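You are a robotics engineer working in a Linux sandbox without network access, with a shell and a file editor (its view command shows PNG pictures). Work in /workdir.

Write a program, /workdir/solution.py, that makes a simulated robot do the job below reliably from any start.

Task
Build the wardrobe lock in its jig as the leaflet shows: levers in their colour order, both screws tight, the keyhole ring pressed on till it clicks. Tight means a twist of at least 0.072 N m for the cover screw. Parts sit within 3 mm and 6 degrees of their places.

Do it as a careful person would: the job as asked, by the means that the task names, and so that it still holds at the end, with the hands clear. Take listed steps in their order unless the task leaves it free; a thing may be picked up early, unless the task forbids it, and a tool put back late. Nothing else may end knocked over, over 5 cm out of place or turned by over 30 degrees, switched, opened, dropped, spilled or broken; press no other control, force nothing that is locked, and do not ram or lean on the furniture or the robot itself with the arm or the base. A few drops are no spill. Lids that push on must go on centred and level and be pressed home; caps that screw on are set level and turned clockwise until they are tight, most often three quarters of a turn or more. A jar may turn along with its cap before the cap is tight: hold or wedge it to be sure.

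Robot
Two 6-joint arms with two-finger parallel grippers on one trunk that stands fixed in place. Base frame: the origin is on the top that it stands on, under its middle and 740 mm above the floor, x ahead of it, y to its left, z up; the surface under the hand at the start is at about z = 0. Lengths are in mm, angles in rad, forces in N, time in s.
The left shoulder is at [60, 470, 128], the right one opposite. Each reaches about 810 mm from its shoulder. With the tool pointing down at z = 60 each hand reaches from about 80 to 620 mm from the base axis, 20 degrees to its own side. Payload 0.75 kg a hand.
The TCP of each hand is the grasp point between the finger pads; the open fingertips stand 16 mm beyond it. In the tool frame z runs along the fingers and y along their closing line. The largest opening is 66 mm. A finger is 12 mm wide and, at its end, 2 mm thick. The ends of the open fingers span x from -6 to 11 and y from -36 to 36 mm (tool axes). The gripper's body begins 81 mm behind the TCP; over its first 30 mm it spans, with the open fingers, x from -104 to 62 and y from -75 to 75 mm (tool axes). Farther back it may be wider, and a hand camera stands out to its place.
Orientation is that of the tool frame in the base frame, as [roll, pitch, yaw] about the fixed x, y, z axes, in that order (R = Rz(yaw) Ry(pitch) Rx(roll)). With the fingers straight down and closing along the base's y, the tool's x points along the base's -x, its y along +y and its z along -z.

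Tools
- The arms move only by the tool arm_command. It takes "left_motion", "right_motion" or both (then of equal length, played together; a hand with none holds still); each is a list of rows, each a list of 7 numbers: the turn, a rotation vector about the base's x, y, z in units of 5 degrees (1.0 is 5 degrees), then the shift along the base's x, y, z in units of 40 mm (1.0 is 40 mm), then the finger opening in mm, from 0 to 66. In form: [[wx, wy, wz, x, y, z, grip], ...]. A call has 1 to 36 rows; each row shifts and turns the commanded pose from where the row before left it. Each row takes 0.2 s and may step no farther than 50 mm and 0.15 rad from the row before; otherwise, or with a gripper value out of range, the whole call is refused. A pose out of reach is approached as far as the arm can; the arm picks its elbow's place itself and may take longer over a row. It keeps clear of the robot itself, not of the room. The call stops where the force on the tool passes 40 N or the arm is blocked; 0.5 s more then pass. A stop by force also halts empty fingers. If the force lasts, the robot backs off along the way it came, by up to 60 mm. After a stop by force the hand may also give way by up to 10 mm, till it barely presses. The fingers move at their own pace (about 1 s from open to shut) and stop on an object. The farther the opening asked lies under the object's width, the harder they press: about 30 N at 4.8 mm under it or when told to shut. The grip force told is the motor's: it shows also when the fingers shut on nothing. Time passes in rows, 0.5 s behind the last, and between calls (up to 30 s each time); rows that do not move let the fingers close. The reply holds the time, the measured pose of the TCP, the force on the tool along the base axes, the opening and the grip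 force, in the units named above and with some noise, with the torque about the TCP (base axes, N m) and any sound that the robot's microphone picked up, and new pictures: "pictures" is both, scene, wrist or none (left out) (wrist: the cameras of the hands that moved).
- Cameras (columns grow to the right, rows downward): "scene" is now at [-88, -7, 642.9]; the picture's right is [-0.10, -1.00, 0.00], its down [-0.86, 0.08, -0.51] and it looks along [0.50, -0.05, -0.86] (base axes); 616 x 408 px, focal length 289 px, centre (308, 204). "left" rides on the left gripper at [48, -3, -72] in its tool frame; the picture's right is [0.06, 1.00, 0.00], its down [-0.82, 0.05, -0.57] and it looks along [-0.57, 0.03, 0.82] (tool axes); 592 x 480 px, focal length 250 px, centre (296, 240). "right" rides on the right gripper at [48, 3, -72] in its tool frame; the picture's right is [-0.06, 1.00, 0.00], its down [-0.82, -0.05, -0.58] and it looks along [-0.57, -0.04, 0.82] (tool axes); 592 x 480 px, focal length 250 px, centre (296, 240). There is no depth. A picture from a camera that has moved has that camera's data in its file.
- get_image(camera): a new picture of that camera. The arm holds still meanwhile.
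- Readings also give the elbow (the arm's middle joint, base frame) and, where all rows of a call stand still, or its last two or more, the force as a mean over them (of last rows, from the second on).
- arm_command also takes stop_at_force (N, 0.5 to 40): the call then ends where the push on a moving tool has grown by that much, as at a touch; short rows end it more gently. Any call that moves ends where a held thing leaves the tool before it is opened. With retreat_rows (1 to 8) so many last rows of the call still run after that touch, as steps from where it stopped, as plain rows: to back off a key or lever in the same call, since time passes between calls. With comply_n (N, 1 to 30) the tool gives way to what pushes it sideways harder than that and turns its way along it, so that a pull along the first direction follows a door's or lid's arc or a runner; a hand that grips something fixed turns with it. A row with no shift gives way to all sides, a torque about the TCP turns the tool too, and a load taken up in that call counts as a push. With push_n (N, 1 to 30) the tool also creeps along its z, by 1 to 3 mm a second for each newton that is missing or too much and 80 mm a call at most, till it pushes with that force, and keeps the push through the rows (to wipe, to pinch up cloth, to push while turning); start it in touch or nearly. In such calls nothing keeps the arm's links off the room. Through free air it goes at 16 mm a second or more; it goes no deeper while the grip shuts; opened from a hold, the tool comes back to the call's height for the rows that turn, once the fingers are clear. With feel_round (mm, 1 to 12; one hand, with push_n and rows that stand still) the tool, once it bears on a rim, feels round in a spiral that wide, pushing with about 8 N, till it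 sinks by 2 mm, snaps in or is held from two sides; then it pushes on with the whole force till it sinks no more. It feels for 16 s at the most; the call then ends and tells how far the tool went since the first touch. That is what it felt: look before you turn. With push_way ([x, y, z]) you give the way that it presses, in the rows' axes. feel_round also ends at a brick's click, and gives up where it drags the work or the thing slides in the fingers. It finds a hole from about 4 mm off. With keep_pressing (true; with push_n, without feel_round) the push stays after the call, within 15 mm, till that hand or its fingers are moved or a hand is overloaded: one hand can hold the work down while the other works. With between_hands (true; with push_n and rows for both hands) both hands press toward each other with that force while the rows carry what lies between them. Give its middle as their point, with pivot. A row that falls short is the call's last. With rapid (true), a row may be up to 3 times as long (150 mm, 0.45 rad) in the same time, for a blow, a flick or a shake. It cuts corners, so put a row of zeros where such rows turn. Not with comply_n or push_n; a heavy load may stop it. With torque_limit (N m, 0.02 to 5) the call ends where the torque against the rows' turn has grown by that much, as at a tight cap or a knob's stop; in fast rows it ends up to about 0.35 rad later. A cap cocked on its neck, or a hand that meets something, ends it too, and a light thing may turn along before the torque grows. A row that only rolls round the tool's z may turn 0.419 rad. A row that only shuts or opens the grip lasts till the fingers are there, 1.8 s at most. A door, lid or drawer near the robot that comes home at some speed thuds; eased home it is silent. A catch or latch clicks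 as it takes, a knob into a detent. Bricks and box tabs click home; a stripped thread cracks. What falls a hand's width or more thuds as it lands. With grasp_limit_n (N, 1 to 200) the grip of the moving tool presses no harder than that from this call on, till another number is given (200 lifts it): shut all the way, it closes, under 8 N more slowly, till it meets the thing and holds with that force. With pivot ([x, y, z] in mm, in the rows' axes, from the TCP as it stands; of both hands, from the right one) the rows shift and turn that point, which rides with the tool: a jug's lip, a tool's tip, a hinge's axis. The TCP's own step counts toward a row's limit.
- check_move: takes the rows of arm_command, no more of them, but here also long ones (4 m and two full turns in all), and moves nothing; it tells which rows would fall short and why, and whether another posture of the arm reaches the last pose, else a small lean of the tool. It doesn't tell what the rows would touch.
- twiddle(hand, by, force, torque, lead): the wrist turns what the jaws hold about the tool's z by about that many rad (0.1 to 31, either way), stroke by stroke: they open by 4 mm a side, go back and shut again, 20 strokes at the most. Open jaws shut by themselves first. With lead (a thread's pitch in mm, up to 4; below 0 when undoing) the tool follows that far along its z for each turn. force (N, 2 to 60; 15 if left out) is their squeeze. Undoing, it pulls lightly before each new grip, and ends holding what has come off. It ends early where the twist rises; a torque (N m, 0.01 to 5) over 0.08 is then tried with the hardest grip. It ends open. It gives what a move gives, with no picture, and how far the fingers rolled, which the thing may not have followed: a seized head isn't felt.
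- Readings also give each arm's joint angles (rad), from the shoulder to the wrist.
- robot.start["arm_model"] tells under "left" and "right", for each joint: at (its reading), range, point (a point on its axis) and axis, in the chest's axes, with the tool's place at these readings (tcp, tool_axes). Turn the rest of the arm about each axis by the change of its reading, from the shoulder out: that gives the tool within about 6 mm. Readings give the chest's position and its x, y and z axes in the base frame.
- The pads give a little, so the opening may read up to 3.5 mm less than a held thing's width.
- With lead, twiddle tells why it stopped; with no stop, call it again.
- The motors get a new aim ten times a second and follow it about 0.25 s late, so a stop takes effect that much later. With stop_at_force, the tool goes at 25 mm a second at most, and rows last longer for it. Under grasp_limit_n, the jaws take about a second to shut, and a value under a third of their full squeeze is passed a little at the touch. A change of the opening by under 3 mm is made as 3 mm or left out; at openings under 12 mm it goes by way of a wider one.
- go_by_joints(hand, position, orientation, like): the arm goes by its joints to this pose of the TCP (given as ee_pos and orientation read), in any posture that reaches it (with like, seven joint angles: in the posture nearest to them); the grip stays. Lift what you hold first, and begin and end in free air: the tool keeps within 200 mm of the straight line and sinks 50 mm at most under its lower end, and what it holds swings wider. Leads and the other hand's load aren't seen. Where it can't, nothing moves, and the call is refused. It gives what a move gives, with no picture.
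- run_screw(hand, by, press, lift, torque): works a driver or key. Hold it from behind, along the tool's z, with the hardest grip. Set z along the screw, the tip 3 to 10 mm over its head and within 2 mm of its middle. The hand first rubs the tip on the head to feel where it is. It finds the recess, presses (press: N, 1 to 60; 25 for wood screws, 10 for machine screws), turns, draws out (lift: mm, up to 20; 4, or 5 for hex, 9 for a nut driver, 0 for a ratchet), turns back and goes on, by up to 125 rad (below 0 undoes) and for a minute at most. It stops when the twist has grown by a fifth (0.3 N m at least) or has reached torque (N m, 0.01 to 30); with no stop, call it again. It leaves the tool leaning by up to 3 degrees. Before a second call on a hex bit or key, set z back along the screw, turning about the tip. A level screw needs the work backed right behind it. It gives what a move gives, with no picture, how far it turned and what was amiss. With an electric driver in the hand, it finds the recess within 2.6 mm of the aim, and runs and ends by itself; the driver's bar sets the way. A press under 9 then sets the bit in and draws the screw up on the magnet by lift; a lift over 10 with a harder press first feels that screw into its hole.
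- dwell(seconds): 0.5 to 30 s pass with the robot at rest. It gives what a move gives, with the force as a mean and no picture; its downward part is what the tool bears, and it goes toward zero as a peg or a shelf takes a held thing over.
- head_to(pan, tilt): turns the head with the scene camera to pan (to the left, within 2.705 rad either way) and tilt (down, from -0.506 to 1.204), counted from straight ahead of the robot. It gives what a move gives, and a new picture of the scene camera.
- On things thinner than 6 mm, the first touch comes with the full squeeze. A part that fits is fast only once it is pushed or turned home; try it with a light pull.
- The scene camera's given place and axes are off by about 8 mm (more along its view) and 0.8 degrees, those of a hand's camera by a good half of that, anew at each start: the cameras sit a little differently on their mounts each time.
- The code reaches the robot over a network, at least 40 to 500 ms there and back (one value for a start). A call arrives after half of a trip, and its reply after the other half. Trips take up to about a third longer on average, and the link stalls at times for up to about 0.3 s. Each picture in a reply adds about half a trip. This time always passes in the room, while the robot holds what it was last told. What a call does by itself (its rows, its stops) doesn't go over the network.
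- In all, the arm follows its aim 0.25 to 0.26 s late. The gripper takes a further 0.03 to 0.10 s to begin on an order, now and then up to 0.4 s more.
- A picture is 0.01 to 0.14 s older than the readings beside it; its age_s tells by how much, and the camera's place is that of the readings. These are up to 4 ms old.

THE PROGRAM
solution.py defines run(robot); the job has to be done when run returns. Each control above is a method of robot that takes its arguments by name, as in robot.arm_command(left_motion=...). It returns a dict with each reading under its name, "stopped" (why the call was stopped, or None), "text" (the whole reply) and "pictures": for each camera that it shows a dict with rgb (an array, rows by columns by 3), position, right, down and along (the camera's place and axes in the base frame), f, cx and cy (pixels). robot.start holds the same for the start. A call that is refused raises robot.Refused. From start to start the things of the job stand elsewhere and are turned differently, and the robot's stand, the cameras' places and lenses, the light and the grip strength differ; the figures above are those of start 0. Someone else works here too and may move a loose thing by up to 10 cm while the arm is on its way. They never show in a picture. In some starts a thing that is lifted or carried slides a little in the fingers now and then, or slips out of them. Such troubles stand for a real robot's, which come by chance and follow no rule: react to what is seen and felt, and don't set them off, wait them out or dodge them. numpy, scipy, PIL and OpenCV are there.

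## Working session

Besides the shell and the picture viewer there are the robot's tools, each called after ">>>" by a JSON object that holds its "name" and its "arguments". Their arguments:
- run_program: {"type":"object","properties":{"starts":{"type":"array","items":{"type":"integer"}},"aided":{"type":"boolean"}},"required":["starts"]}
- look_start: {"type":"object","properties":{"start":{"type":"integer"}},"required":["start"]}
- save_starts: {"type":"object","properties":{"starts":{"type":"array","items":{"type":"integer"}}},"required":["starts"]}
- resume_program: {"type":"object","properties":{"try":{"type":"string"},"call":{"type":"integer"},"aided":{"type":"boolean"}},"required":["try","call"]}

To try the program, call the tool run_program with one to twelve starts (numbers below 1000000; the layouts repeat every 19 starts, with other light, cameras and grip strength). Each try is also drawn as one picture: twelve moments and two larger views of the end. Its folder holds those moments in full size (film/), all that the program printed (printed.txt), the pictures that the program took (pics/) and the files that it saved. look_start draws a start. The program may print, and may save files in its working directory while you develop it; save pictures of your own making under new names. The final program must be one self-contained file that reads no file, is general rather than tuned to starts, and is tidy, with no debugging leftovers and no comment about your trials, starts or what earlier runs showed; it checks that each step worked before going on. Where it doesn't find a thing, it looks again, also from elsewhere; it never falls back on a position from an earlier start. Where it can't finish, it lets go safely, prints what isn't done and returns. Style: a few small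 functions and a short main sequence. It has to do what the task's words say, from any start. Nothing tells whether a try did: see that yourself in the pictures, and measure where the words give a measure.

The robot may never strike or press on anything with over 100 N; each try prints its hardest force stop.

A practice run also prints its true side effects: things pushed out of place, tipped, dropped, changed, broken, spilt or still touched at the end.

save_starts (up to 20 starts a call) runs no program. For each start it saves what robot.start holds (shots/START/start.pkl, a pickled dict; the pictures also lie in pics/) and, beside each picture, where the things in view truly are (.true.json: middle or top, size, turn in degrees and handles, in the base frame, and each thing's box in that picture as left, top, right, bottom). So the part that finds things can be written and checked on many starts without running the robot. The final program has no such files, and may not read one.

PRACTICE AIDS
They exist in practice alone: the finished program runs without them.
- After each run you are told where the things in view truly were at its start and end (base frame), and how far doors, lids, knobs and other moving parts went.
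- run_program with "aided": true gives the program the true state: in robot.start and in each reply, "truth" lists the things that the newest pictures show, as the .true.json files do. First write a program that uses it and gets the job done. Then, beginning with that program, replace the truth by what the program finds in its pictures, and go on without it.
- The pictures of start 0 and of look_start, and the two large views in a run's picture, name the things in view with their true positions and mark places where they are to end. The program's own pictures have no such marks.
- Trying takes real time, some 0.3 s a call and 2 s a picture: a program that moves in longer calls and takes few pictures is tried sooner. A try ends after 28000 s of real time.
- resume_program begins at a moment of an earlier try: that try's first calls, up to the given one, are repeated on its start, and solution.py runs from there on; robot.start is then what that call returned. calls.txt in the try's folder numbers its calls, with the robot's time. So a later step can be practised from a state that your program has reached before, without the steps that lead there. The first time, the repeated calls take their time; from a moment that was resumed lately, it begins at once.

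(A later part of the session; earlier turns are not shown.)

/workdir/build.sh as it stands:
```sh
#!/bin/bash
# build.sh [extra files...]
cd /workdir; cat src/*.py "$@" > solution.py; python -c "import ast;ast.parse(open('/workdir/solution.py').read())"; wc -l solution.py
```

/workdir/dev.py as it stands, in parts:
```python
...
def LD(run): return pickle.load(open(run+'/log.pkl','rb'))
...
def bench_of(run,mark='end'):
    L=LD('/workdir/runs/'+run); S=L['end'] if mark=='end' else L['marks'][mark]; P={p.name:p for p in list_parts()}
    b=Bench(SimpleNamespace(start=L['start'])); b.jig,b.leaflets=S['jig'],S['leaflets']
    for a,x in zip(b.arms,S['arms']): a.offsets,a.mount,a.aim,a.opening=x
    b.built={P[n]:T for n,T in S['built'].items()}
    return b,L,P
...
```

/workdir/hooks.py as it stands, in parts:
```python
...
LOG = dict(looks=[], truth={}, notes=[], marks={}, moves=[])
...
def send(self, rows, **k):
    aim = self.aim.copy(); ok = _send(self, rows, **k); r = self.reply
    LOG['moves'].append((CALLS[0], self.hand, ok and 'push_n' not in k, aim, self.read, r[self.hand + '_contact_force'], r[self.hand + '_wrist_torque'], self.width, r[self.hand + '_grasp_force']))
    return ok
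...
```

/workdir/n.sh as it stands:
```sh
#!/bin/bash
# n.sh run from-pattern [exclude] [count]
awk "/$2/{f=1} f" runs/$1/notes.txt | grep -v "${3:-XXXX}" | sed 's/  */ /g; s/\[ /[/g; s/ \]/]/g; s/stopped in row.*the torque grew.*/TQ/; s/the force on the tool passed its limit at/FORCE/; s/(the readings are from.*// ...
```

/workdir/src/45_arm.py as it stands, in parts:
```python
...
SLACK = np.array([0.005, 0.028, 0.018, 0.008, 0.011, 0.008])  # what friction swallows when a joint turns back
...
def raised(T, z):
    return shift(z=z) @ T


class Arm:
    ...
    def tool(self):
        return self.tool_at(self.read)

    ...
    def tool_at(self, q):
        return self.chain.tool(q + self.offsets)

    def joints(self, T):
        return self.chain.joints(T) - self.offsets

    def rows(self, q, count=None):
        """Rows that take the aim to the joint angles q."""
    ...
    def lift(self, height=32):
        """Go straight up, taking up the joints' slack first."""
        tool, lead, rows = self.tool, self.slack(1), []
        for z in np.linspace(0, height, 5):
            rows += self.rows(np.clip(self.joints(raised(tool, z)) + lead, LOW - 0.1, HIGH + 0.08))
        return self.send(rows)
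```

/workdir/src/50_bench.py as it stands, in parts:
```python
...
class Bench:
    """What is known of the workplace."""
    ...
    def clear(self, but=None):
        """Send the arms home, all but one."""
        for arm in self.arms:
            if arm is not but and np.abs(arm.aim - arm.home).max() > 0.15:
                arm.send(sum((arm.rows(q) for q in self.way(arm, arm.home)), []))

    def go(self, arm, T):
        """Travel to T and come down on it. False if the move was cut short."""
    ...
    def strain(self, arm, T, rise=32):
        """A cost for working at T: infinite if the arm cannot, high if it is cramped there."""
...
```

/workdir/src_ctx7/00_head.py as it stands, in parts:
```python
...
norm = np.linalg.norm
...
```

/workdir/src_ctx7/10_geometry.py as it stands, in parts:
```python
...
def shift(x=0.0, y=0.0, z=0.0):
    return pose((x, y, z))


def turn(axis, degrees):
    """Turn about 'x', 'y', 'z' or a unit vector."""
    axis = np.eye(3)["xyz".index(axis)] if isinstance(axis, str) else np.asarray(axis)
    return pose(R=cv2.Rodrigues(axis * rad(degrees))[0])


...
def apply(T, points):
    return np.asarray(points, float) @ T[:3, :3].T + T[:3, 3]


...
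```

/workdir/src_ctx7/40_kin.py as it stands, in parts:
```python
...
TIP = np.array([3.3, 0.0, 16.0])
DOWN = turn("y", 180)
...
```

```bash
cd /workdir && ./n.sh 044_start7 "done case" "settle" 110
```

```text
84/27 ==== done case
88/29 inspect bolt 0.87 0.80 [0.9 -2.7 -0.5]
88/29 plan right 0.05 -0.00
90/30 hover 0.76 193 [0.3 0.3 0.2]
94/30 grip 0.59 19.30 [-0.9 -0.2 -0.5]
97/31 held 0.76 159 [-0.1 -0.1 0.3 -0.2 -0.4 0.1] [([262, -20, 55], -90, 1)]
97/31 miss [-1.1 -1.2 32.1 -1.2 -1.2 32.5]
108/32 held 0.73 165 [0.3 0.1 1.6 -0.3 -1.6 0.2] [([263, -18, 52], -90, 3)]
108/32 miss [-0.1 0.3 27.8 0.3 0.3 29.6]
109/32 lower 0 0.49 [-0.6 -1.8 -0.1 -1.8]
114/33 seated 0.81 0.81 [-0.3 -1.1 0.3] [-0.2 0.2 0.1] [([263, -20, 24], -90, 0)]
114/33 ==== done bolt
119/35 inspect key barrel 0.79 0.73 [2.7 -1.2 -0.6]
119/35 plan left 0.03 -0.00
121/36 hover 0.85 109 [0.3 -0.6 0.1]
125/36 grip -0.07 10.50 [1.3 -0.1 0.5]
128/37 held 0.80 48 [-0.3 -0.2 -0.1 -0.5 0.2 0.] [([237, -30, 55], 60, 0)]
128/37 miss [0.9 -0.4 24.9]
135/38 held 0.78 49 [-0.1 -0.1 0.2 -0. 0.7 -0.] [([236, -29, 47], 64, 1)]
135/38 miss [-0.1 0.1 18.1]
137/38 lower 0 0.35 [0.9 -0.]
142/39 seated 0.75 0.75 [-0.1 0.3 0.3] [0.9 0.1 -0.2] [([236, -29, 29], 65, 0)]
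142/39 ==== done key barrel
146/41 inspect guide sleeve 0.80 0.82 [2.5 -0.8 0.4]
146/41 plan left 1.17 10.00
148/42 hover 0.83 48 [-0.6 -0.4 0.]
154/42 grip -0.67 9.70 [-0.9 -1.7 -1.2]
157/43 held 0.66 29 [-0. -0.1 0. -0.1 -0.5 0.1] [([246, 0, 50], -12, 1)]
157/43 miss [-0.7 -1.5 27.4]
163/44 held 0.63 29 [0.1 -0.1 0. -0.3 -0.4 0.] [([247, 1, 43], -12, 1)]
163/44 miss [0.4 -0.5 20.7]
169/45 held 0.69 29 [0.1 -0. 0.1 -0.2 -0.2 0.] [([247, 2, 41], -12, 1)]
169/45 miss [-0.2 0.2 18.5]
174/45 lower 0 0.53 [0.6 -0.1]
179/46 seated 0.81 0.56 [0.3 -0.1 1.7] [1.4 -0.1 0.] [([247, 1, 24], -13, 0)]
179/46 ==== done guide sleeve
183/48 inspect red lever 0.86 0.79 [3.9 -1.7 -0.2]
183/48 plan left 3.52 -8.00
185/49 hover 0.83 232 [-0.2 -0.2 0.6]
191/49 grip 0.35 18.90 [0.2 -2.4 0.2]
194/50 held 0.73 203 [0.4 -0.8 0.3 0.7 -0.1 -2.6] [([261, -38, 50], -92, 1)]
194/50 miss [-0. 0.7 31.8]
197/51 held 0.75 203 [0.1 -0. -0.1 -0.1 -0.1 0.2] [([260, -39, 46], -90, 0)]
197/51 miss [-0.4 -0.3 27.9]
200/52 held 0.72 203 [-0. -0.1 0. 0.4 0. -0.2] [([260, -39, 47], -90, 0)]
200/52 miss [0.2 -0.3 29.2]
201/52 lower 13.00 0.51 [0.2 0.4]
206/53 seated 0.83 0.83 [0.2 0.2 1.1] [-0. -0.3 0.4] [([261, -39, 19], -89, 0)]
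206/53 ==== done red lever
210/55 inspect white lever 0.90 0.82 [3.4 -1.7 -0.3]
210/55 plan left 2.77 -8.00
212/56 hover 0.83 230 [0. -0.4 0.9]
216/56 grip 0.23 18.50 [0.1 0.5 -0.1]
219/57 held 0.73 202 [-0.4 0.2 -0. -0. 0.2 1.2] [([261, -38, 51], -88, 2)]
219/57 miss [-1.1 1.3 29.5]
225/58 held 0.75 202 [-0. 0. 0.1 0.1 0.1 -0.1] [([262, -39, 46], -90, 1)]
225/58 miss [-0.4 0. 25.]
227/58 lower 11.64 0.29 [0.4 -0.2]
232/59 seated 0.86 0.86 [0.9 -0.1 0.2] [0.4 -0.6 -0.3] [([263, -39, 22], -90, 0)]
232/59 ==== done white lever
236/61 inspect blue lever 0.89 0.85 [3.7 -1.4 -0.4]
236/61 plan left 2.07 -8.00
238/62 hover 0.78 234 [-0.2 -0.3 0.7]
242/62 grip 0.60 18.70 [0.2 -3.6 -0.1]
245/63 held 0.67 205 [-0.3 -0.6 -0.2 -0.1 0. -2.8] [([259, -37, 51], -92, 1)]
245/63 miss [-1.5 0.7 26.9]
247/64 held 0.71 206 [-0.1 -0.2 0.3 -0.3 0.8 -0.2] [([260, -38, 45], -89, 0)]
247/64 miss [-0.2 1.2 22.4]
251/65 held 0.66 206 [-0. -0. -0. -0.2 0.4 0.] [([260, -40, 45], -89, 0)]
251/65 miss [0.1 -1.4 21.9]
256/66 held 0.67 207 [0.1 0.3 1.1 -0.6 -6.7 1.3] [([260, -38, 45], -88, 8)]
256/66 miss [0.4 -0.9 24.8]
259/66 lower 8.90 6.45 [1.7 1.]
261/67 held 0.71 207 [-0.2 -0.1 1.9 0. -14.5 0.2] [([261, -37, 57], -89, 17)]
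261/67 miss [1.5 2.4 38.9]
272/68 held 0.71 207 [0. -0.1 0.4 -0.2 -1. -0.2] [([253, -21, 38], -89, 1)]
272/68 miss [-6. 17.4 14.2]
283/69 held 0.73 208 [-2. 0.5 0.6 0.4 2.2 2.] [([252, -19, 50], -88, 4)]
283/69 miss [-6.1 19.7 26.2]
291/69 !! arm_command None ['left hand out of reach, : row 1 (row 1: the arm is stretched; short by 9.0 mm and 0.0 rad)']
292/70 held 0.68 208 [-0.7 -0.1 -1.3 -1.3 11.5 0.6] [([254, -25, 51], -89, 12)]
292/70 miss [-5.4 14.8 23.1]
293/70 lower 7.31 -2.79 [-4. 4.4]
298/71 seated 0.46 0.46 [0.7 0.6 -0.1] [-0.2 0.4 -0.2] [([258, -26, 24], -98, 0)]
302/73 again blue lever 0.00 [-20.7 5.7 6.2]
306/75 inspect blue lever 0.89 0.00 [22. 283.6 1.6]
307/75 !! arm_command None ["left hand out of reach, : row 23 (row 23: the arm would meet the robot's body; short by 15.0 mm and 0.052 rad)"]
309/76 !! arm_command None ["left hand out of reach, : row 2 (row 2: the arm would meet the robot's body; short by 28.0 mm and 0.087 rad)"]
310/77 inspect blue lever 0.91 0.00 [-371.1 145. -15.4]
336/88 inspect blue lever 0.64 0.71 [35.2 182.4 -0.6]
336/88 plan left 2.06 -8.00
338/89 hover 0.75 234 [-0.2 -0.6 0.2]
343/89 grip 0.17 18.30 [-0.6 0.5 0.1]
346/90 held 0.69 207 [-0.2 0. -0.6 0.2 -1. 1.] [([258, -26, 24], -98, 0)]
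346/90 miss [0.2 -0.5 27.]
349/91 held 0.64 206 [-0.2 -0.1 0.2 0.1 0.1 -0.4] [([258, -26, 24], -98, 0)]
349/91 miss [-0. 0.3 23.3]
351/91 lower 8.80 -0.26 [0.2 -0.9]
356/92 seated 0.66 0.46 [0.7 0.3 2.2] [0. -1.4 -0.6] [([258, -26, 24], -98, 0)]
361/94 again blue lever 0.19 [37.7 2.2 -13.]
366/96 inspect blue lever 0.64 0.00 [16.4 197.1 0.1]
368/96 !! arm_command None ["right hand out of reach, : row 33 (row 33: the arm would meet the robot's body; short by 20.0 mm and 0.052 rad)"]
370/97 !! arm_command None ["right hand out of reach, : row 21 (row 21: the arm would meet the robot's body; short by 27.0 mm and 0.07 rad)"]
371/98 inspect blue lever 0.61 0.00 [-334.7 -23.8 -14.4]
395/108 inspect blue lever 0.52 0.00 [24.1 -82.3 -24.]
399/110 inspect blue lever 0.33 0.31 [12.2 85.5 -17.6]
404/112 inspect blue lever 0.33 0.21 [25.4 19.7 -0.3]
434/125 inspect blue lever 0.65 0.00 [15.4 -64.9 -31.5]
439/127 inspect blue lever 0.49 0.18 [-29.1 22.2 -1.8]
443/129 inspect blue lever 0.44 0.27 [-256.2 60.2 -9.3]
```

```bash
cd /workdir && cat > exp.py <<'EOF'


def sink(arm, T, variant, log):
    way = np.zeros(6); moved = np.zeros(6)
    for k in range(24):
        left = arm.tool[2, 3] - T[2, 3]
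        log.append((apply(arm.tool, TIP) - apply(T, TIP), arm.read))
        if left < 0.5: break
        before = arm.aim = arm.read
        step = arm.joints(raised(T, left - 2.5)) - before
        if variant == 1:
            stuck = (np.abs(step) > 0.0004) & (moved * np.sign(step) < 0.0002) & (k > 0)
            step = step + stuck * 0.25 * SLACK * np.sign(step)
        if variant == 2:
            down = arm.joints(raised(arm.tool, -2.5)) - before
            step = down + 0.7 * (step - down)
            stuck = (np.abs(step) > 0.0003) & (moved * np.sign(step) < 0.0002) & (k > 0)
            step = step + stuck * 0.15 * SLACK * np.sign(step)
        arm.send(arm.rows(before + step))
        log[-1] += (step,)
        moved = arm.read - before


def run(robot):
    bench = Bench(robot); LOG['sinks'] = []
    bench.clear()
    for arm in bench.arms:
        n = 0
        while n < 3:
            T = shift(*bench.dice.uniform((200, -100), (300, 40)), 90) @ turn('z', bench.dice.choice([-90, 90, 0])) @ turn('y', [0, 0, -40][n]) @ DOWN
            if not bench.strain(arm, T, 70) < 2: continue
            n += 1
            for variant in (0, 1, 2):
                bench.go(arm, raised(T, 35))
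                for rep in range(2):
                    log = []
                    sink(arm, shift(rep * 0.8, -rep * 0.8) @ T, variant, log)
                    LOG['sinks'].append((arm.hand, n, variant, rep, log))
                    arm.lift(18)
        bench.clear()
EOF
./build.sh exp.py hooks.py
```

```text
1772 solution.py
```

>>> {"name": "run_program", "arguments": {"starts": [3,8], "aided": true}}

```text
start 3: the program ran to its end; ended at 603 s after 506 calls; force stops 0; side effects: none; picture: runs/045_start3/film.png
truly, at the start (base frame, mm): lock case middle [214.0, -266.0, 27.0], turned 90.0 degrees; lock bolt middle [313.0, -239.0, 31.0], turned -90.0 degrees; guide sleeve middle [155.0, 87.0, 9.0], turned 66.0 degrees; key barrel middle [328.0, 73.0, 14.0], turned 80.0 degrees; red lock lever middle [352.0, 250.0, 23.0], turned -90.0 degrees; white lock lever middle [233.0, 178.0, 23.0], turned -93.0 degrees; blue lock lever middle [293.0, 250.0, 23.0], turned -89.0 degrees; purple lock lever middle [352.0, 158.0, 23.0], turned -90.0 degrees; green lock lever middle [230.0, 258.0, 23.0], turned -90.0 degrees; black lock lever middle [295.0, 169.0, 23.0], turned -89.0 degrees; lock cover middle [388.0, -247.0, 23.0], turned -90.0 degrees; cover screw middle [462.0, -295.0, 4.0], turned -47.0 degrees; keyhole ring middle [442.0, -14.0, 4.0], turned 49.0 degrees; lock leaflet middle [582.0, -30.0, 133.0], turned -90.0 degrees; cross screwdriver middle [378.0, -397.0, 15.0], turned 26.0 degrees; new spring middle [243.0, 510.0, 20.0], turned -90.0 degrees
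truly, at the end (base frame, mm): lock case middle [214.0, -266.0, 27.0], turned 90.0 degrees; lock bolt middle [313.0, -239.0, 31.0], turned -90.0 degrees; guide sleeve middle [155.0, 87.0, 9.0], turned 66.0 degrees; key barrel middle [328.0, 73.0, 14.0], turned 80.0 degrees; red lock lever middle [352.0, 250.0, 23.0], turned -90.0 degrees; white lock lever middle [233.0, 178.0, 23.0], turned -93.0 degrees; blue lock lever middle [293.0, 250.0, 23.0], turned -89.0 degrees; purple lock lever middle [352.0, 158.0, 23.0], turned -90.0 degrees; green lock lever middle [230.0, 258.0, 23.0], turned -90.0 degrees; black lock lever middle [295.0, 169.0, 23.0], turned -89.0 degrees; lock cover middle [388.0, -247.0, 23.0], turned -90.0 degrees; keyhole ring middle [442.0, -14.0, 4.0], turned 49.0 degrees; cross screwdriver middle [378.0, -397.0, 15.0], turned 26.0 degrees; new spring middle [243.0, 510.0, 20.0], turned -90.0 degrees; handle leaflet middle [582.0, 690.0, 133.0], turned -90.0 degrees
cpu 3 looks 0 calls 506

start 8: the program ran to its end; ended at 523 s after 499 calls; force stops 0; side effects: none; picture: runs/045_start8/film.png
truly, at the start (base frame, mm): lock case middle [231.0, -304.0, 27.0], turned 132.0 degrees; lock bolt middle [313.0, -339.0, 31.0], turned -90.0 degrees; guide sleeve middle [451.0, 3.0, 9.0], turned 73.0 degrees; key barrel middle [445.0, -145.0, 14.0], turned 151.0 degrees; red lock lever middle [351.0, 158.0, 23.0], turned -90.0 degrees; white lock lever middle [231.0, 62.0, 23.0], turned -97.0 degrees; blue lock lever middle [294.0, 149.0, 23.0], turned -87.0 degrees; purple lock lever middle [324.0, 53.0, 13.0], turned -82.0 degrees; green lock lever middle [230.0, 158.0, 23.0], turned -90.0 degrees; black lock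 lever middle [291.0, 58.0, 23.0], turned -90.0 degrees; lock cover middle [390.0, -346.0, 23.0], turned -90.0 degrees; keyhole ring middle [445.0, 61.0, 4.0], turned 109.0 degrees; cross screwdriver middle [312.0, -512.0, 15.0], turned 32.0 degrees; lock leaflet middle [582.0, -130.0, 133.0], turned -90.0 degrees; new spring middle [243.0, 410.0, 20.0], turned -90.0 degrees
truly, at the end (base frame, mm): lock case middle [231.0, -304.0, 27.0], turned 132.0 degrees; lock bolt middle [313.0, -339.0, 31.0], turned -90.0 degrees; guide sleeve middle [451.0, 3.0, 9.0], turned 73.0 degrees; key barrel middle [445.0, -145.0, 14.0], turned 151.0 degrees; red lock lever middle [351.0, 158.0, 23.0], turned -90.0 degrees; white lock lever middle [231.0, 62.0, 23.0], turned -97.0 degrees; blue lock lever middle [294.0, 149.0, 23.0], turned -87.0 degrees; purple lock lever middle [324.0, 53.0, 13.0], turned -82.0 degrees; green lock lever middle [230.0, 158.0, 23.0], turned -90.0 degrees; black lock lever middle [291.0, 58.0, 23.0], turned -90.0 degrees; lock cover middle [390.0, -346.0, 23.0], turned -90.0 degrees; keyhole ring middle [445.0, 61.0, 4.0], turned 109.0 degrees; new spring middle [243.0, 410.0, 20.0], turned -90.0 degrees; cross screwdriver middle [312.0, -512.0, 15.0], turned 32.0 degrees; handle leaflet middle [582.0, 590.0, 133.0], turned -90.0 degrees; lock leaflet middle [582.0, -130.0, 133.0], turned -90.0 degrees
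cpu 3 looks 0 calls 499
```

```bash
cd /workdir; cat > t.py <<'EOF'
from dev import *
np.set_printoptions(precision=1,linewidth=200)
for r in sorted(glob.glob('runs/045_*')):
    L=LD(r)
    for h,n,v,rep,log in L['sinks']:
        e=np.array([l[0] for l in log])
        print(h[0],n,v,rep,'lat',' '.join('%.1f'%x for x in norm(e[:,:2],axis=1)),'| dz',' '.join('%.1f'%x for x in -np.diff(e[:,2])[:5]),'min %.1f max %.1f'%((-np.diff(e[:,2]))[4:].min(),(-np.diff(e[:,2])).max()), 'z0 %.0f'%e[0,2])
EOF
python t.py
```

```text
r 1 0 0 lat 2.2 0.7 1.0 1.6 0.4 1.1 0.6 0.7 0.7 0.8 0.3 0.5 0.9 0.5 0.7 0.8 0.5 1.3 | dz 4.4 5.9 1.3 3.5 2.5 min -0.0 max 5.9 z0 42
r 1 0 1 lat 2.0 2.5 1.1 0.8 1.0 1.2 1.2 0.2 1.3 0.7 1.0 3.4 2.1 1.7 | dz -1.7 2.0 1.4 1.3 0.0 min -0.0 max 3.7 z0 12
r 1 1 0 lat 2.2 1.1 1.0 0.9 1.0 0.5 0.2 1.9 0.7 0.7 0.4 0.4 0.5 | dz 3.1 4.6 4.2 -0.1 1.5 min 0.4 max 4.6 z0 28
r 1 1 1 lat 1.7 3.2 0.4 2.5 0.7 0.7 1.8 0.7 0.9 1.5 | dz -2.4 2.7 -0.9 -1.0 2.4 min 0.4 max 6.4 z0 12
r 1 2 0 lat 1.3 0.3 0.9 1.2 0.9 0.9 0.8 0.5 1.1 0.9 1.1 1.8 0.8 | dz 5.6 6.3 3.9 0.4 4.0 min -0.0 max 6.3 z0 26
r 1 2 1 lat 2.2 3.5 0.9 0.8 1.0 0.6 0.8 0.6 0.5 1.9 0.2 0.5 | dz -2.3 2.7 0.4 1.0 3.0 min 0.1 max 3.6 z0 14
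r 2 0 0 lat 1.4 0.8 0.4 0.5 0.7 0.3 0.4 0.2 1.0 0.8 0.1 0.1 0.4 0.4 0.2 0.7 | dz 3.2 2.1 2.8 2.8 3.0 min 1.4 max 3.8 z0 38
r 2 0 1 lat 1.9 2.1 1.6 0.3 0.6 1.5 1.2 0.2 1.2 0.3 0.2 0.4 1.6 1.6 1.1 | dz -1.4 1.6 2.1 0.2 0.0 min -0.1 max 4.6 z0 12
r 2 1 0 lat 1.7 0.7 0.2 1.0 1.1 1.1 0.9 0.8 2.5 2.4 0.6 0.3 | dz 9.7 4.5 1.5 2.3 0.9 min -0.0 max 9.7 z0 31
r 2 1 1 lat 0.4 1.0 0.9 1.0 1.0 0.3 0.7 0.5 1.8 0.8 1.3 1.1 0.2 1.3 | dz -1.1 1.9 0.1 1.4 0.3 min 0.2 max 4.9 z0 19
r 2 2 0 lat 4.4 0.5 0.5 0.3 0.6 0.2 0.8 0.5 1.1 1.2 0.6 0.4 | dz 8.9 4.8 0.5 4.3 0.3 min 0.3 max 8.9 z0 30
r 2 2 1 lat 1.6 3.1 0.7 0.4 0.7 0.6 0.6 1.6 2.2 0.3 0.3 | dz -1.5 2.8 2.8 0.2 1.2 min -0.0 max 5.2 z0 13
r 3 0 0 lat 0.7 2.2 1.0 0.2 0.8 1.0 0.5 0.7 0.5 0.2 0.9 0.5 0.6 0.7 0.2 0.3 | dz 4.8 1.4 1.8 3.0 1.0 min 1.0 max 4.8 z0 36
r 3 0 1 lat 1.7 2.0 0.9 1.0 1.8 1.4 0.6 0.8 1.0 0.7 2.0 0.6 0.5 0.5 0.3 | dz -1.1 2.1 2.4 0.7 -1.0 min -1.5 max 4.0 z0 14
r 3 1 0 lat 1.8 1.0 1.1 1.8 0.5 0.9 1.3 0.8 0.3 1.5 0.7 0.6 0.5 | dz 1.6 3.0 4.8 2.7 3.3 min 1.5 max 4.8 z0 34
r 3 1 1 lat 2.7 3.3 0.5 1.4 1.1 0.7 2.0 0.2 2.0 1.9 0.1 1.0 | dz -2.4 2.5 -0.2 -0.3 0.1 min 0.1 max 6.7 z0 14
r 3 2 0 lat 1.9 0.8 0.8 0.4 0.4 0.7 0.2 0.4 0.4 0.3 0.6 0.3 | dz 1.2 3.4 2.7 3.6 2.9 min 0.8 max 5.1 z0 33
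r 3 2 1 lat 1.5 3.1 1.5 0.7 0.5 0.2 0.1 0.5 0.7 1.0 0.6 1.7 0.6 | dz -1.4 2.2 2.3 1.9 0.5 min -0.4 max 3.7 z0 14
l 1 0 0 lat 0.7 2.9 1.2 1.9 0.5 0.4 0.4 0.3 0.3 0.2 0.5 0.2 0.8 0.6 0.4 0.5 0.4 0.6 | dz 7.0 1.5 -0.0 4.4 1.7 min 0.4 max 7.0 z0 43
l 1 0 1 lat 1.4 2.2 0.3 0.5 1.0 1.2 0.4 1.0 0.5 0.3 2.8 0.2 0.3 0.3 1.4 | dz -0.2 1.9 0.7 -0.0 0.3 min -1.9 max 3.7 z0 13
l 1 1 0 lat 1.6 0.9 0.5 0.1 1.1 0.2 0.2 1.0 1.5 0.5 | dz 10.1 2.4 1.3 2.0 0.0 min -0.0 max 10.1 z0 25
l 1 1 1 lat 1.3 3.4 0.6 1.6 0.7 0.6 2.2 0.5 2.5 0.7 0.7 0.4 1.1 | dz -2.0 1.9 1.8 0.1 -0.0 min -0.1 max 4.1 z0 16
l 1 2 0 lat 0.8 0.6 1.3 0.6 0.3 0.6 1.0 1.1 0.7 0.7 0.6 | dz 6.9 6.1 1.1 1.7 1.8 min -0.1 max 6.9 z0 27
l 1 2 1 lat 0.1 2.7 1.0 0.8 0.5 1.0 1.1 0.6 0.3 0.5 0.7 | dz -0.6 2.6 3.8 0.4 0.4 min 0.0 max 4.0 z0 14
l 2 0 0 lat 3.7 0.6 0.9 0.4 0.9 0.5 0.4 0.2 0.9 1.1 2.2 0.4 1.6 0.5 0.4 1.1 | dz 5.2 4.1 0.1 1.1 3.4 min 0.4 max 5.4 z0 39
l 2 0 1 lat 0.7 1.4 1.9 1.5 0.7 0.8 0.6 0.8 1.8 1.6 1.8 0.6 0.7 2.9 0.3 | dz -0.2 0.5 3.2 0.3 0.3 min -0.1 max 3.3 z0 12
l 2 1 0 lat 1.6 0.8 0.8 1.2 1.4 0.7 1.0 0.8 0.6 0.2 1.9 0.2 0.7 0.7 | dz 10.1 2.4 1.1 0.2 0.2 min -0.3 max 10.1 z0 24
l 2 1 1 lat 0.9 2.1 0.7 1.1 1.3 0.9 0.7 2.1 1.1 0.7 0.9 0.8 | dz -1.0 2.5 0.6 -0.1 -1.3 min -1.3 max 3.0 z0 10
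l 2 2 0 lat 1.5 1.0 0.1 0.2 0.3 0.1 0.8 1.3 0.5 2.5 2.5 1.0 | dz 8.6 2.1 2.2 2.4 2.2 min -0.6 max 8.6 z0 21
l 2 2 1 lat 1.9 0.6 0.5 1.8 1.2 0.3 0.8 1.6 0.4 0.5 | dz -1.2 1.8 4.1 1.5 1.6 min -0.0 max 4.3 z0 12
l 3 0 0 lat 2.8 1.7 1.4 0.9 1.5 0.4 1.1 0.8 0.4 0.5 1.3 0.8 0.5 0.5 0.1 0.9 0.9 | dz 3.4 3.9 -0.1 2.3 1.9 min 1.9 max 3.9 z0 38
l 3 0 1 lat 1.1 1.8 1.7 1.5 0.4 0.9 0.7 1.2 0.5 1.0 1.2 2.0 1.7 0.7 1.4 | dz -2.6 -0.1 0.2 2.2 0.2 min -1.1 max 3.8 z0 12
l 3 1 0 lat 2.0 0.4 1.5 0.2 2.0 0.4 0.5 0.5 0.7 0.2 0.7 1.4 1.4 0.5 | dz 2.7 2.6 3.3 2.1 3.1 min 1.9 max 3.7 z0 35
l 3 1 1 lat 0.4 1.0 0.9 0.1 1.2 0.4 1.5 1.9 1.9 1.2 2.0 | dz -2.2 1.7 1.4 0.9 1.4 min 0.5 max 6.6 z0 14
l 3 2 0 lat 0.7 0.8 0.8 0.7 0.9 0.8 1.7 1.4 1.2 1.2 0.5 1.2 0.2 0.5 1.1 0.3 | dz 2.7 2.7 1.8 3.0 2.0 min 1.1 max 3.4 z0 37
l 3 2 1 lat 1.4 2.5 0.5 0.5 1.0 0.8 1.0 1.1 0.3 1.9 1.5 1.0 0.9 | dz -3.6 3.6 1.1 0.4 -0.2 min -0.6 max 3.6 z0 12
r 1 0 0 lat 1.7 0.9 0.4 0.2 0.7 0.3 1.3 1.3 0.6 1.1 1.0 0.9 1.0 1.0 1.1 0.9 | dz 9.5 2.5 3.5 4.6 2.3 min -0.1 max 9.5 z0 38
r 1 0 1 lat 0.6 3.0 0.5 0.4 0.5 1.4 0.5 0.5 0.5 0.8 2.9 0.1 0.1 0.4 1.9 | dz -3.9 2.8 0.1 0.0 -0.6 min -0.7 max 5.6 z0 14
r 1 1 0 lat 2.1 1.0 1.4 0.7 1.6 0.3 0.4 0.2 1.0 1.3 0.8 1.1 0.7 | dz 7.2 3.0 2.9 -0.2 -1.2 min -1.2 max 7.2 z0 29
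r 1 1 1 lat 2.2 3.5 0.9 1.2 1.3 1.1 1.9 1.2 1.5 1.4 | dz -3.6 2.4 2.0 -0.1 -0.1 min -0.1 max 3.7 z0 11
r 1 2 0 lat 0.9 0.5 0.7 0.8 0.7 0.4 0.8 0.3 1.0 0.9 1.0 0.3 0.5 0.6 0.4 | dz 3.8 2.0 3.2 0.9 1.8 min 0.8 max 4.4 z0 34
r 1 2 1 lat 1.1 1.1 2.1 0.6 0.8 0.7 0.8 0.9 0.7 0.5 | dz -1.1 0.1 4.9 1.2 0.0 min 0.0 max 4.9 z0 13
r 2 0 0 lat 2.4 0.5 0.2 0.3 0.5 0.3 0.0 0.1 0.3 0.1 0.4 0.7 0.9 1.1 0.4 | dz 5.5 2.8 1.5 3.2 3.3 min 0.2 max 5.5 z0 34
r 2 0 1 lat 1.3 2.0 1.3 0.4 0.5 0.7 0.8 1.0 0.7 1.3 1.6 0.6 0.2 0.4 0.7 1.2 | dz -2.4 2.0 2.3 1.5 0.2 min -0.6 max 3.2 z0 12
r 2 1 0 lat 1.3 0.9 0.7 0.7 0.8 0.3 1.5 0.2 1.2 1.1 1.5 | dz 9.6 1.2 1.5 0.8 -0.1 min -0.1 max 9.6 z0 25
r 2 1 1 lat 1.7 2.0 1.4 2.2 1.6 0.6 0.8 2.3 1.6 0.5 1.2 0.8 | dz -1.8 -0.3 3.0 0.7 -0.0 min -0.0 max 5.5 z0 20
r 2 2 0 lat 0.5 0.9 1.3 0.8 1.0 1.5 0.6 0.6 1.3 0.2 1.1 1.0 0.9 | dz 4.5 6.1 4.5 2.4 0.7 min -0.1 max 6.1 z0 27
r 2 2 1 lat 0.2 2.6 1.1 1.0 0.8 0.5 0.7 1.1 1.1 0.8 1.0 | dz -1.1 2.4 1.8 2.5 1.3 min -0.0 max 2.8 z0 13
r 3 0 0 lat 4.0 1.5 0.8 0.2 0.4 0.9 0.9 0.5 0.4 0.7 1.4 0.9 0.5 0.7 1.3 | dz 8.8 0.7 3.4 0.7 0.5 min -0.0 max 8.8 z0 34
r 3 0 1 lat 2.1 2.3 1.4 0.9 1.0 1.0 1.1 0.2 0.3 0.2 0.7 0.6 1.3 1.6 0.9 1.0 | dz -1.3 1.6 1.9 -0.0 -0.1 min -1.1 max 4.0 z0 13
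r 3 1 0 lat 1.8 0.4 0.4 0.7 0.8 1.5 0.8 0.5 1.6 1.0 2.0 1.6 | dz 0.9 0.5 4.2 2.4 4.9 min 1.9 max 6.4 z0 29
r 3 1 1 lat 2.6 3.2 1.1 1.2 0.7 1.0 0.3 0.3 2.3 0.7 | dz -3.0 1.8 1.2 0.2 1.3 min 1.3 max 4.0 z0 10
r 3 2 0 lat 1.3 0.3 0.4 0.4 0.6 0.4 0.7 0.3 0.8 0.5 0.6 0.3 1.2 0.7 | dz 1.7 1.7 2.4 2.7 2.5 min 2.2 max 4.6 z0 33
r 3 2 1 lat 1.9 1.8 3.0 0.6 0.4 0.4 0.6 0.6 0.5 1.0 0.3 | dz -0.4 -1.1 2.4 1.4 3.3 min -0.4 max 3.3 z0 11
l 1 0 0 lat 1.7 3.1 1.1 1.2 3.2 1.5 1.0 0.4 1.6 0.8 0.7 1.8 1.0 2.9 1.0 0.3 1.2 1.0 | dz 7.0 2.2 2.4 0.8 5.3 min -0.0 max 7.0 z0 45
l 1 0 1 lat 2.7 2.2 0.9 1.7 1.9 1.8 0.7 1.0 0.5 2.6 0.5 0.3 0.4 0.3 0.5 0.8 0.4 | dz -0.2 -2.4 -3.1 -0.3 0.3 min 0.3 max 3.0 z0 15
l 1 1 0 lat 2.1 0.8 0.6 0.6 0.6 1.2 1.0 1.4 2.9 1.5 0.5 1.3 | dz 8.3 -0.4 1.3 0.2 -0.1 min -0.1 max 8.3 z0 24
l 1 1 1 lat 2.4 1.1 0.4 1.6 1.9 0.2 1.2 1.5 0.6 0.6 0.8 | dz -1.7 -0.1 0.1 -0.0 -0.1 min -0.1 max 6.0 z0 16
l 1 2 0 lat 2.4 1.1 1.2 0.8 0.0 0.6 0.3 0.8 0.8 0.9 0.4 0.1 1.1 1.2 0.2 1.2 | dz 0.3 2.0 1.3 1.9 2.0 min 1.4 max 5.0 z0 33
l 1 2 1 lat 3.7 1.6 1.7 1.1 0.6 0.7 0.7 0.6 0.7 0.5 1.5 0.0 | dz -1.0 1.7 2.1 1.2 0.0 min -0.0 max 3.6 z0 13
l 2 0 0 lat 2.4 0.7 0.9 0.9 1.6 1.6 0.6 0.6 2.3 1.3 0.7 0.7 1.0 0.7 | dz 3.5 1.6 2.9 3.1 1.7 min 0.2 max 6.1 z0 35
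l 2 0 1 lat 3.2 1.3 2.4 1.6 0.3 1.4 1.1 0.5 0.9 0.4 0.5 0.2 0.7 0.7 1.9 0.5 | dz -0.4 0.0 1.0 0.1 2.2 min -0.1 max 3.7 z0 13
l 2 1 0 lat 3.3 1.1 1.1 1.6 1.2 0.3 1.4 1.1 0.9 0.7 | dz 7.0 2.9 5.0 0.3 -0.1 min -0.1 max 7.0 z0 24
l 2 1 1 lat 1.2 1.0 2.7 1.4 0.9 0.9 0.3 0.5 0.9 0.5 | dz -1.4 1.1 0.6 0.6 1.4 min 0.8 max 4.5 z0 13
l 2 2 0 lat 3.0 1.0 0.3 0.3 0.9 0.4 1.3 1.2 0.4 2.6 1.4 1.7 | dz 8.5 -0.3 3.5 0.0 0.5 min -0.0 max 8.5 z0 25
l 2 2 1 lat 1.4 1.4 1.5 2.3 0.8 0.1 1.0 0.4 0.6 0.7 0.7 0.7 | dz -0.3 0.2 2.2 1.0 0.3 min 0.0 max 6.0 z0 17
l 3 0 0 lat 2.1 0.7 0.8 0.9 0.5 0.5 0.3 0.4 1.9 0.9 0.6 0.8 2.4 1.4 1.3 1.3 | dz 3.5 1.6 3.0 2.3 2.3 min 1.9 max 3.9 z0 39
l 3 0 1 lat 3.2 2.7 1.2 0.6 1.3 1.0 0.8 0.5 0.7 0.6 0.4 1.4 1.0 0.7 1.3 1.9 | dz -3.3 1.9 0.3 0.6 0.3 min -0.3 max 2.6 z0 14
l 3 1 0 lat 0.7 0.1 0.6 2.1 0.9 0.4 0.3 0.5 1.3 0.5 1.8 0.9 1.1 0.2 0.4 | dz 1.9 3.0 3.3 1.1 3.3 min 1.6 max 4.6 z0 35
l 3 1 1 lat 1.8 0.8 1.6 1.2 0.2 1.1 1.0 0.4 1.8 | dz -2.0 -0.9 2.7 -0.7 4.7 min 1.4 max 7.7 z0 13
l 3 2 0 lat 1.2 1.0 1.1 0.5 0.2 0.2 0.6 0.1 0.7 1.9 0.4 0.3 0.3 0.9 0.6 | dz 2.6 2.4 3.1 2.0 3.0 min 1.5 max 3.5 z0 35
l 3 2 1 lat 2.8 1.1 2.4 1.5 0.2 0.2 1.0 0.6 0.8 0.7 0.7 0.3 | dz -2.8 -0.3 1.3 1.3 -0.1 min -0.1 max 3.4 z0 13
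```

```bash
cd /workdir && cat > t.py <<'EOF'
from dev import *
L=LD('runs/045_start3')
for i in (0,6,18,24):
    h,n,v,rep,log=L['sinks'][i]
    read=np.array([l[1] for l in log]); step=np.array([l[2] for l in log[:-1]])
    print(h,n,v,rep)
    for j in (0,1,2,4):
        print(' j',j,' '.join('%.1f>%.1f'%(a*1000,b*1000) for a,b in zip(step[:,j],np.diff(read[:,j]))))
EOF
python t.py
```

```text
right 1 0 0
 j 0 -14.6>-14.4 -0.2>-3.7 3.5>-0.2 3.7>5.2 -1.4>1.0 -2.4>-0.7 -1.7>-3.0 1.3>0.0 1.3>-0.2 1.5>2.1 -0.6>-0.4 -0.2>0.2 -0.4>-0.3 -0.1>0.1 -0.2>0.5 -0.6>-0.6 -0.1>-1.0
 j 1 -6.8>0.7 -4.3>0.3 -0.2>0.4 0.4>0.3 3.0>-0.2 5.3>-0.3 5.9>-1.0 7.0>5.5 4.0>4.5 1.3>3.6 -0.4>0.6 1.6>1.9 1.8>0.2 3.5>6.1 1.1>1.1 1.5>0.1 4.7>9.4
 j 2 18.8>14.0 15.2>19.7 8.8>3.8 7.8>11.6 3.9>8.9 0.3>1.8 -0.7>1.6 -2.3>1.7 2.3>0.1 6.5>1.5 9.2>8.7 6.1>4.6 5.8>6.3 3.2>3.2 7.0>3.4 6.4>11.1 1.2>3.2
 j 4 -27.3>-24.8 -16.1>-19.9 -13.8>-6.9 -10.8>-15.0 -6.2>-8.7 -4.9>-6.9 0.8>-2.4 3.2>-1.8 -3.8>-0.1 -9.9>-3.8 -12.2>-9.3 -11.1>-12.3 -5.2>-6.5 -4.2>-3.5 -11.5>-9.6 -6.2>-12.9 -2.5>-1.4
right 2 0 0
 j 0 -2.2>-1.2 -1.0>-1.6 0.5>-0.1 0.6>0.0 0.6>0.2 0.4>-0.0 0.4>0.2 0.2>-0.4 0.6>-0.0 0.6>0.5 0.1>0.0 0.1>-0.5 0.6>-0.3 0.9>0.7 0.1>-0.3
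 j 1 1.2>-1.0 3.6>3.5 1.0>2.1 0.2>1.3 0.3>0.2 1.8>2.2 0.6>0.6 2.0>5.3 -0.9>2.1 -2.1>0.8 -1.0>-0.4 1.6>0.7 2.1>-1.1 4.4>2.2 3.6>1.7
 j 2 6.3>12.4 2.3>1.1 6.6>5.8 8.0>7.1 7.9>9.8 5.4>2.3 7.4>10.5 5.0>3.7 10.0>1.1 12.1>8.4 10.1>10.8 5.8>4.6 4.9>7.0 1.0>2.7 2.3>7.3
 j 4 -5.7>-11.4 -4.1>-2.9 -7.5>-7.9 -8.1>-10.4 -6.1>-8.0 -7.1>-4.5 -7.9>-11.0 -6.9>-1.8 -16.2>-9.3 -11.1>-7.0 -12.5>-13.9 -7.3>-7.2 -4.9>-5.7 -3.6>-6.1 -2.9>-5.8
left 1 0 0
 j 0 -2.1>0.3 -2.4>-0.8 -1.5>-2.1 0.5>-0.6 1.2>-0.5 1.6>0.8 0.8>-0.1 0.9>0.5 0.4>-0.2 0.6>-0.8 1.4>1.2 0.3>1.5 -1.3>-0.7 -0.6>1.1 -1.7>-2.6 0.9>0.0 0.9>-0.4
 j 1 19.0>21.3 1.6>3.9 -1.4>0.7 -2.1>-0.6 1.4>0.1 2.4>0.0 2.7>1.4 3.1>0.1 4.7>8.8 -1.4>1.3 -0.8>0.4 0.9>-0.8 3.0>0.7 4.9>3.3 3.3>1.3 3.7>3.9 1.9>3.1
 j 2 -22.2>-10.8 5.8>-1.3 10.7>-1.1 11.8>15.9 6.2>5.5 4.5>1.3 4.1>6.3 3.5>7.7 0.9>-1.9 10.8>6.3 9.8>8.3 7.0>6.5 3.6>9.1 0.6>1.4 3.1>4.4 2.5>1.5 5.5>5.6
 j 4 23.4>22.9 -20.6>-17.8 -7.3>-1.7 -5.6>-8.9 -9.9>-7.7 -7.2>-4.9 -3.5>-5.8 -5.1>-10.4 -1.5>1.2 -13.5>-9.5 -11.3>-8.6 -10.2>-12.0 -2.5>-7.2 -4.0>-3.1 -6.7>-6.3 -5.8>-5.4 -7.0>-8.7
left 2 0 0
 j 0 -2.4>-3.6 1.2>0.3 0.9>-0.1 1.0>-0.7 1.7>2.3 -0.5>-0.6 0.1>0.9 -0.8>-0.3 -0.4>-0.0 -0.4>0.4 -0.9>-0.8 -0.1>-0.1 -0.0>-0.0 0.0>-0.4 0.5>1.0
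 j 1 -4.7>0.0 -2.0>-1.0 1.5>0.9 0.7>0.1 1.2>0.4 2.9>0.8 4.2>-0.6 5.5>3.5 3.7>7.8 -1.2>0.3 -1.2>0.9 2.2>-0.4 5.2>1.5 4.1>4.3 1.8>3.4
 j 2 16.2>17.4 11.7>15.5 6.0>-1.1 7.4>3.5 6.5>10.8 3.6>9.1 1.5>4.3 -0.6>2.3 2.4>0.6 10.5>0.8 10.5>16.9 4.9>11.5 -0.1>-0.9 1.7>0.7 5.6>5.3
 j 4 -2.6>-4.9 -13.4>-14.5 -11.2>-1.7 -9.8>-7.0 -6.1>-13.7 -2.5>-7.5 -4.2>-6.3 -0.9>-0.3 -7.6>-1.1 -18.1>-15.9 -3.4>-10.3 -8.6>-9.3 -8.5>-4.5 -5.4>-6.1 -5.8>-11.2
```

```bash
cd /workdir && cat > t.py <<'EOF'
from dev import *
for run,rng in (('044_start3',[(101,115)]),('044_start18',[(98,125)]),('044_start7',[(96,108),(244,256),(261,272)])):
    b,L,P=bench_of(run); A={a.hand:a for a in b.arms}
    for lo,hi in rng:
        print(run,lo,' '.join('(%.1f %.1f %.1f)'%tuple(apply(A[m[1]].tool_at(m[4]),TIP)-apply(A[m[1]].tool_at(m[3]),TIP)) for m in L['moves'] if lo<=m[0]<=hi))
EOF
python t.py;  ./n.sh 044_start3 "309.80" "settle" 22
```

```text
044_start3 101 (-0.1 -1.0 -3.3) (-0.1 -1.0 -5.7) (-1.2 -0.6 -9.2) (-0.5 -0.7 -6.4) (-1.4 -0.7 -5.6) (0.3 -0.7 -3.2) (-0.7 0.1 -3.1) (-0.6 0.5 0.6) (-0.1 -1.0 -1.8) (0.0 0.1 -0.8) (-0.4 -0.7 -1.1) (0.2 -0.2 -0.3)
044_start18 98 (-0.5 0.3 -6.0) (-0.1 -1.4 -7.3) (0.8 -1.3 -7.1) (-1.8 0.1 -7.0) (-1.5 -1.5 -7.6) (0.3 0.3 -4.3) (-0.4 -2.0 -7.6) (-0.6 -0.4 -6.0) (-0.5 -1.3 -7.6) (-0.0 0.6 -2.4) (-0.7 -1.3 -3.7) (0.0 1.0 -0.9) (0.1 0.7 2.0) (0.2 0.4 3.2) (-0.4 -0.8 0.8) (0.5 -0.7 0.2) (-0.2 -0.1 -0.1) (0.6 2.7 10.1) (0.2 -0.6 0.3) (-0.5 -0.5 0.9) (0.2 -0.6 1.1) (0.8 0.5 3.4) (-1.0 0.5 -0.0) (0.2 -0.1 -0.1)
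044_start7 96 (0.1 -0.9 -5.9) (-0.3 0.3 0.3) (-0.4 0.5 -2.2) (-1.0 -0.4 -5.6) (-1.4 0.4 -2.2) (0.5 0.1 -3.6) (0.4 -1.0 -3.1) (-0.7 -0.6 -4.6) (-1.7 -1.7 -8.7) (-1.0 -0.3 -4.3) (-0.1 0.6 -2.6)
044_start7 244 (-0.3 0.8 -3.2) (-0.1 0.1 -1.9) (-0.0 0.4 -3.4) (-0.3 0.3 -2.6) (0.2 -0.2 -1.6) (-0.4 0.4 -6.5) (0.1 1.0 -2.4) (-0.3 0.3 -2.2) (0.0 -0.4 -0.0)
044_start7 261 (-0.7 -1.3 10.5) (-0.4 0.2 0.9) (-0.1 0.9 0.1) (-0.5 1.6 -9.2) (0.5 -0.2 -1.8) (-0.3 0.6 -5.8) (-0.3 1.0 6.6) (0.2 -1.4 2.4) (-0.1 0.3 -3.6) (-0.5 0.6 -5.8)
309/80 hover 0.85 70 [0.4 -0.5 -0.3]
315/80 grip 0.74 9.80 [1.2 0.6 -0.5]
318/81 held 0.74 26 [1.9 -6.7 1.1 -23.8 -6.8 -0.] [([247, 2, 48], 139, 1)]
318/81 miss [7.6 -1.1 26.3]
321/82 held 0.71 29 [-1.9 6.7 2.6 22.6 5.9 -0.1] [([243, 2, 44], 137, 25)]
321/82 miss [-6.7 1.6 21.4]
331/83 held 0.72 34 [0.1 0.8 -3.2 10.1 2. -0.1] [([245, 2, 41], 139, 9)]
331/83 miss [-0.9 0.7 14.2]
338/84 held 0.69 34 [-0. -0. -0. 0.1 0. -0.] [([244, 1, 49], 140, 2)]
338/84 miss [0.3 -0.9 22.2]
341/84 lower 6.22 4.93 [1.4 -2.3]
343/85 held 0.70 34 [0.3 0.2 0.2 0.6 -0.3 -0.1] [([245, 0, 55], 142, 0)]
343/85 miss [1.6 -1.5 28.1]
351/86 held 0.63 33 [-0.1 0.3 0.1 0.4 0.1 0.] [([244, 1, 46], 142, 0)]
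351/86 miss [-0.3 -0.3 19.1]
354/86 lower 4.94 5.42 [2.3 -2.8]
356/87 held 0.73 34 [0.1 0.2 0.1 4.2 1.5 -0.1] [([245, 1, 52], 143, 2)]
356/87 miss [1.9 -0.7 23.8]
362/88 held 0.75 34 [-0.1 0. 0. -0. 0.4 0.2] [([242, 2, 49], 143, 2)]
362/88 miss [0.3 -0.2 20.9]
365/88 lower 7.17 3.14 [1.9 -1.2]
367/89 held 0.72 34 [0. -0.1 0.1 -0.4 -0. 0.] [([243, 2, 54], 143, 3)]
```

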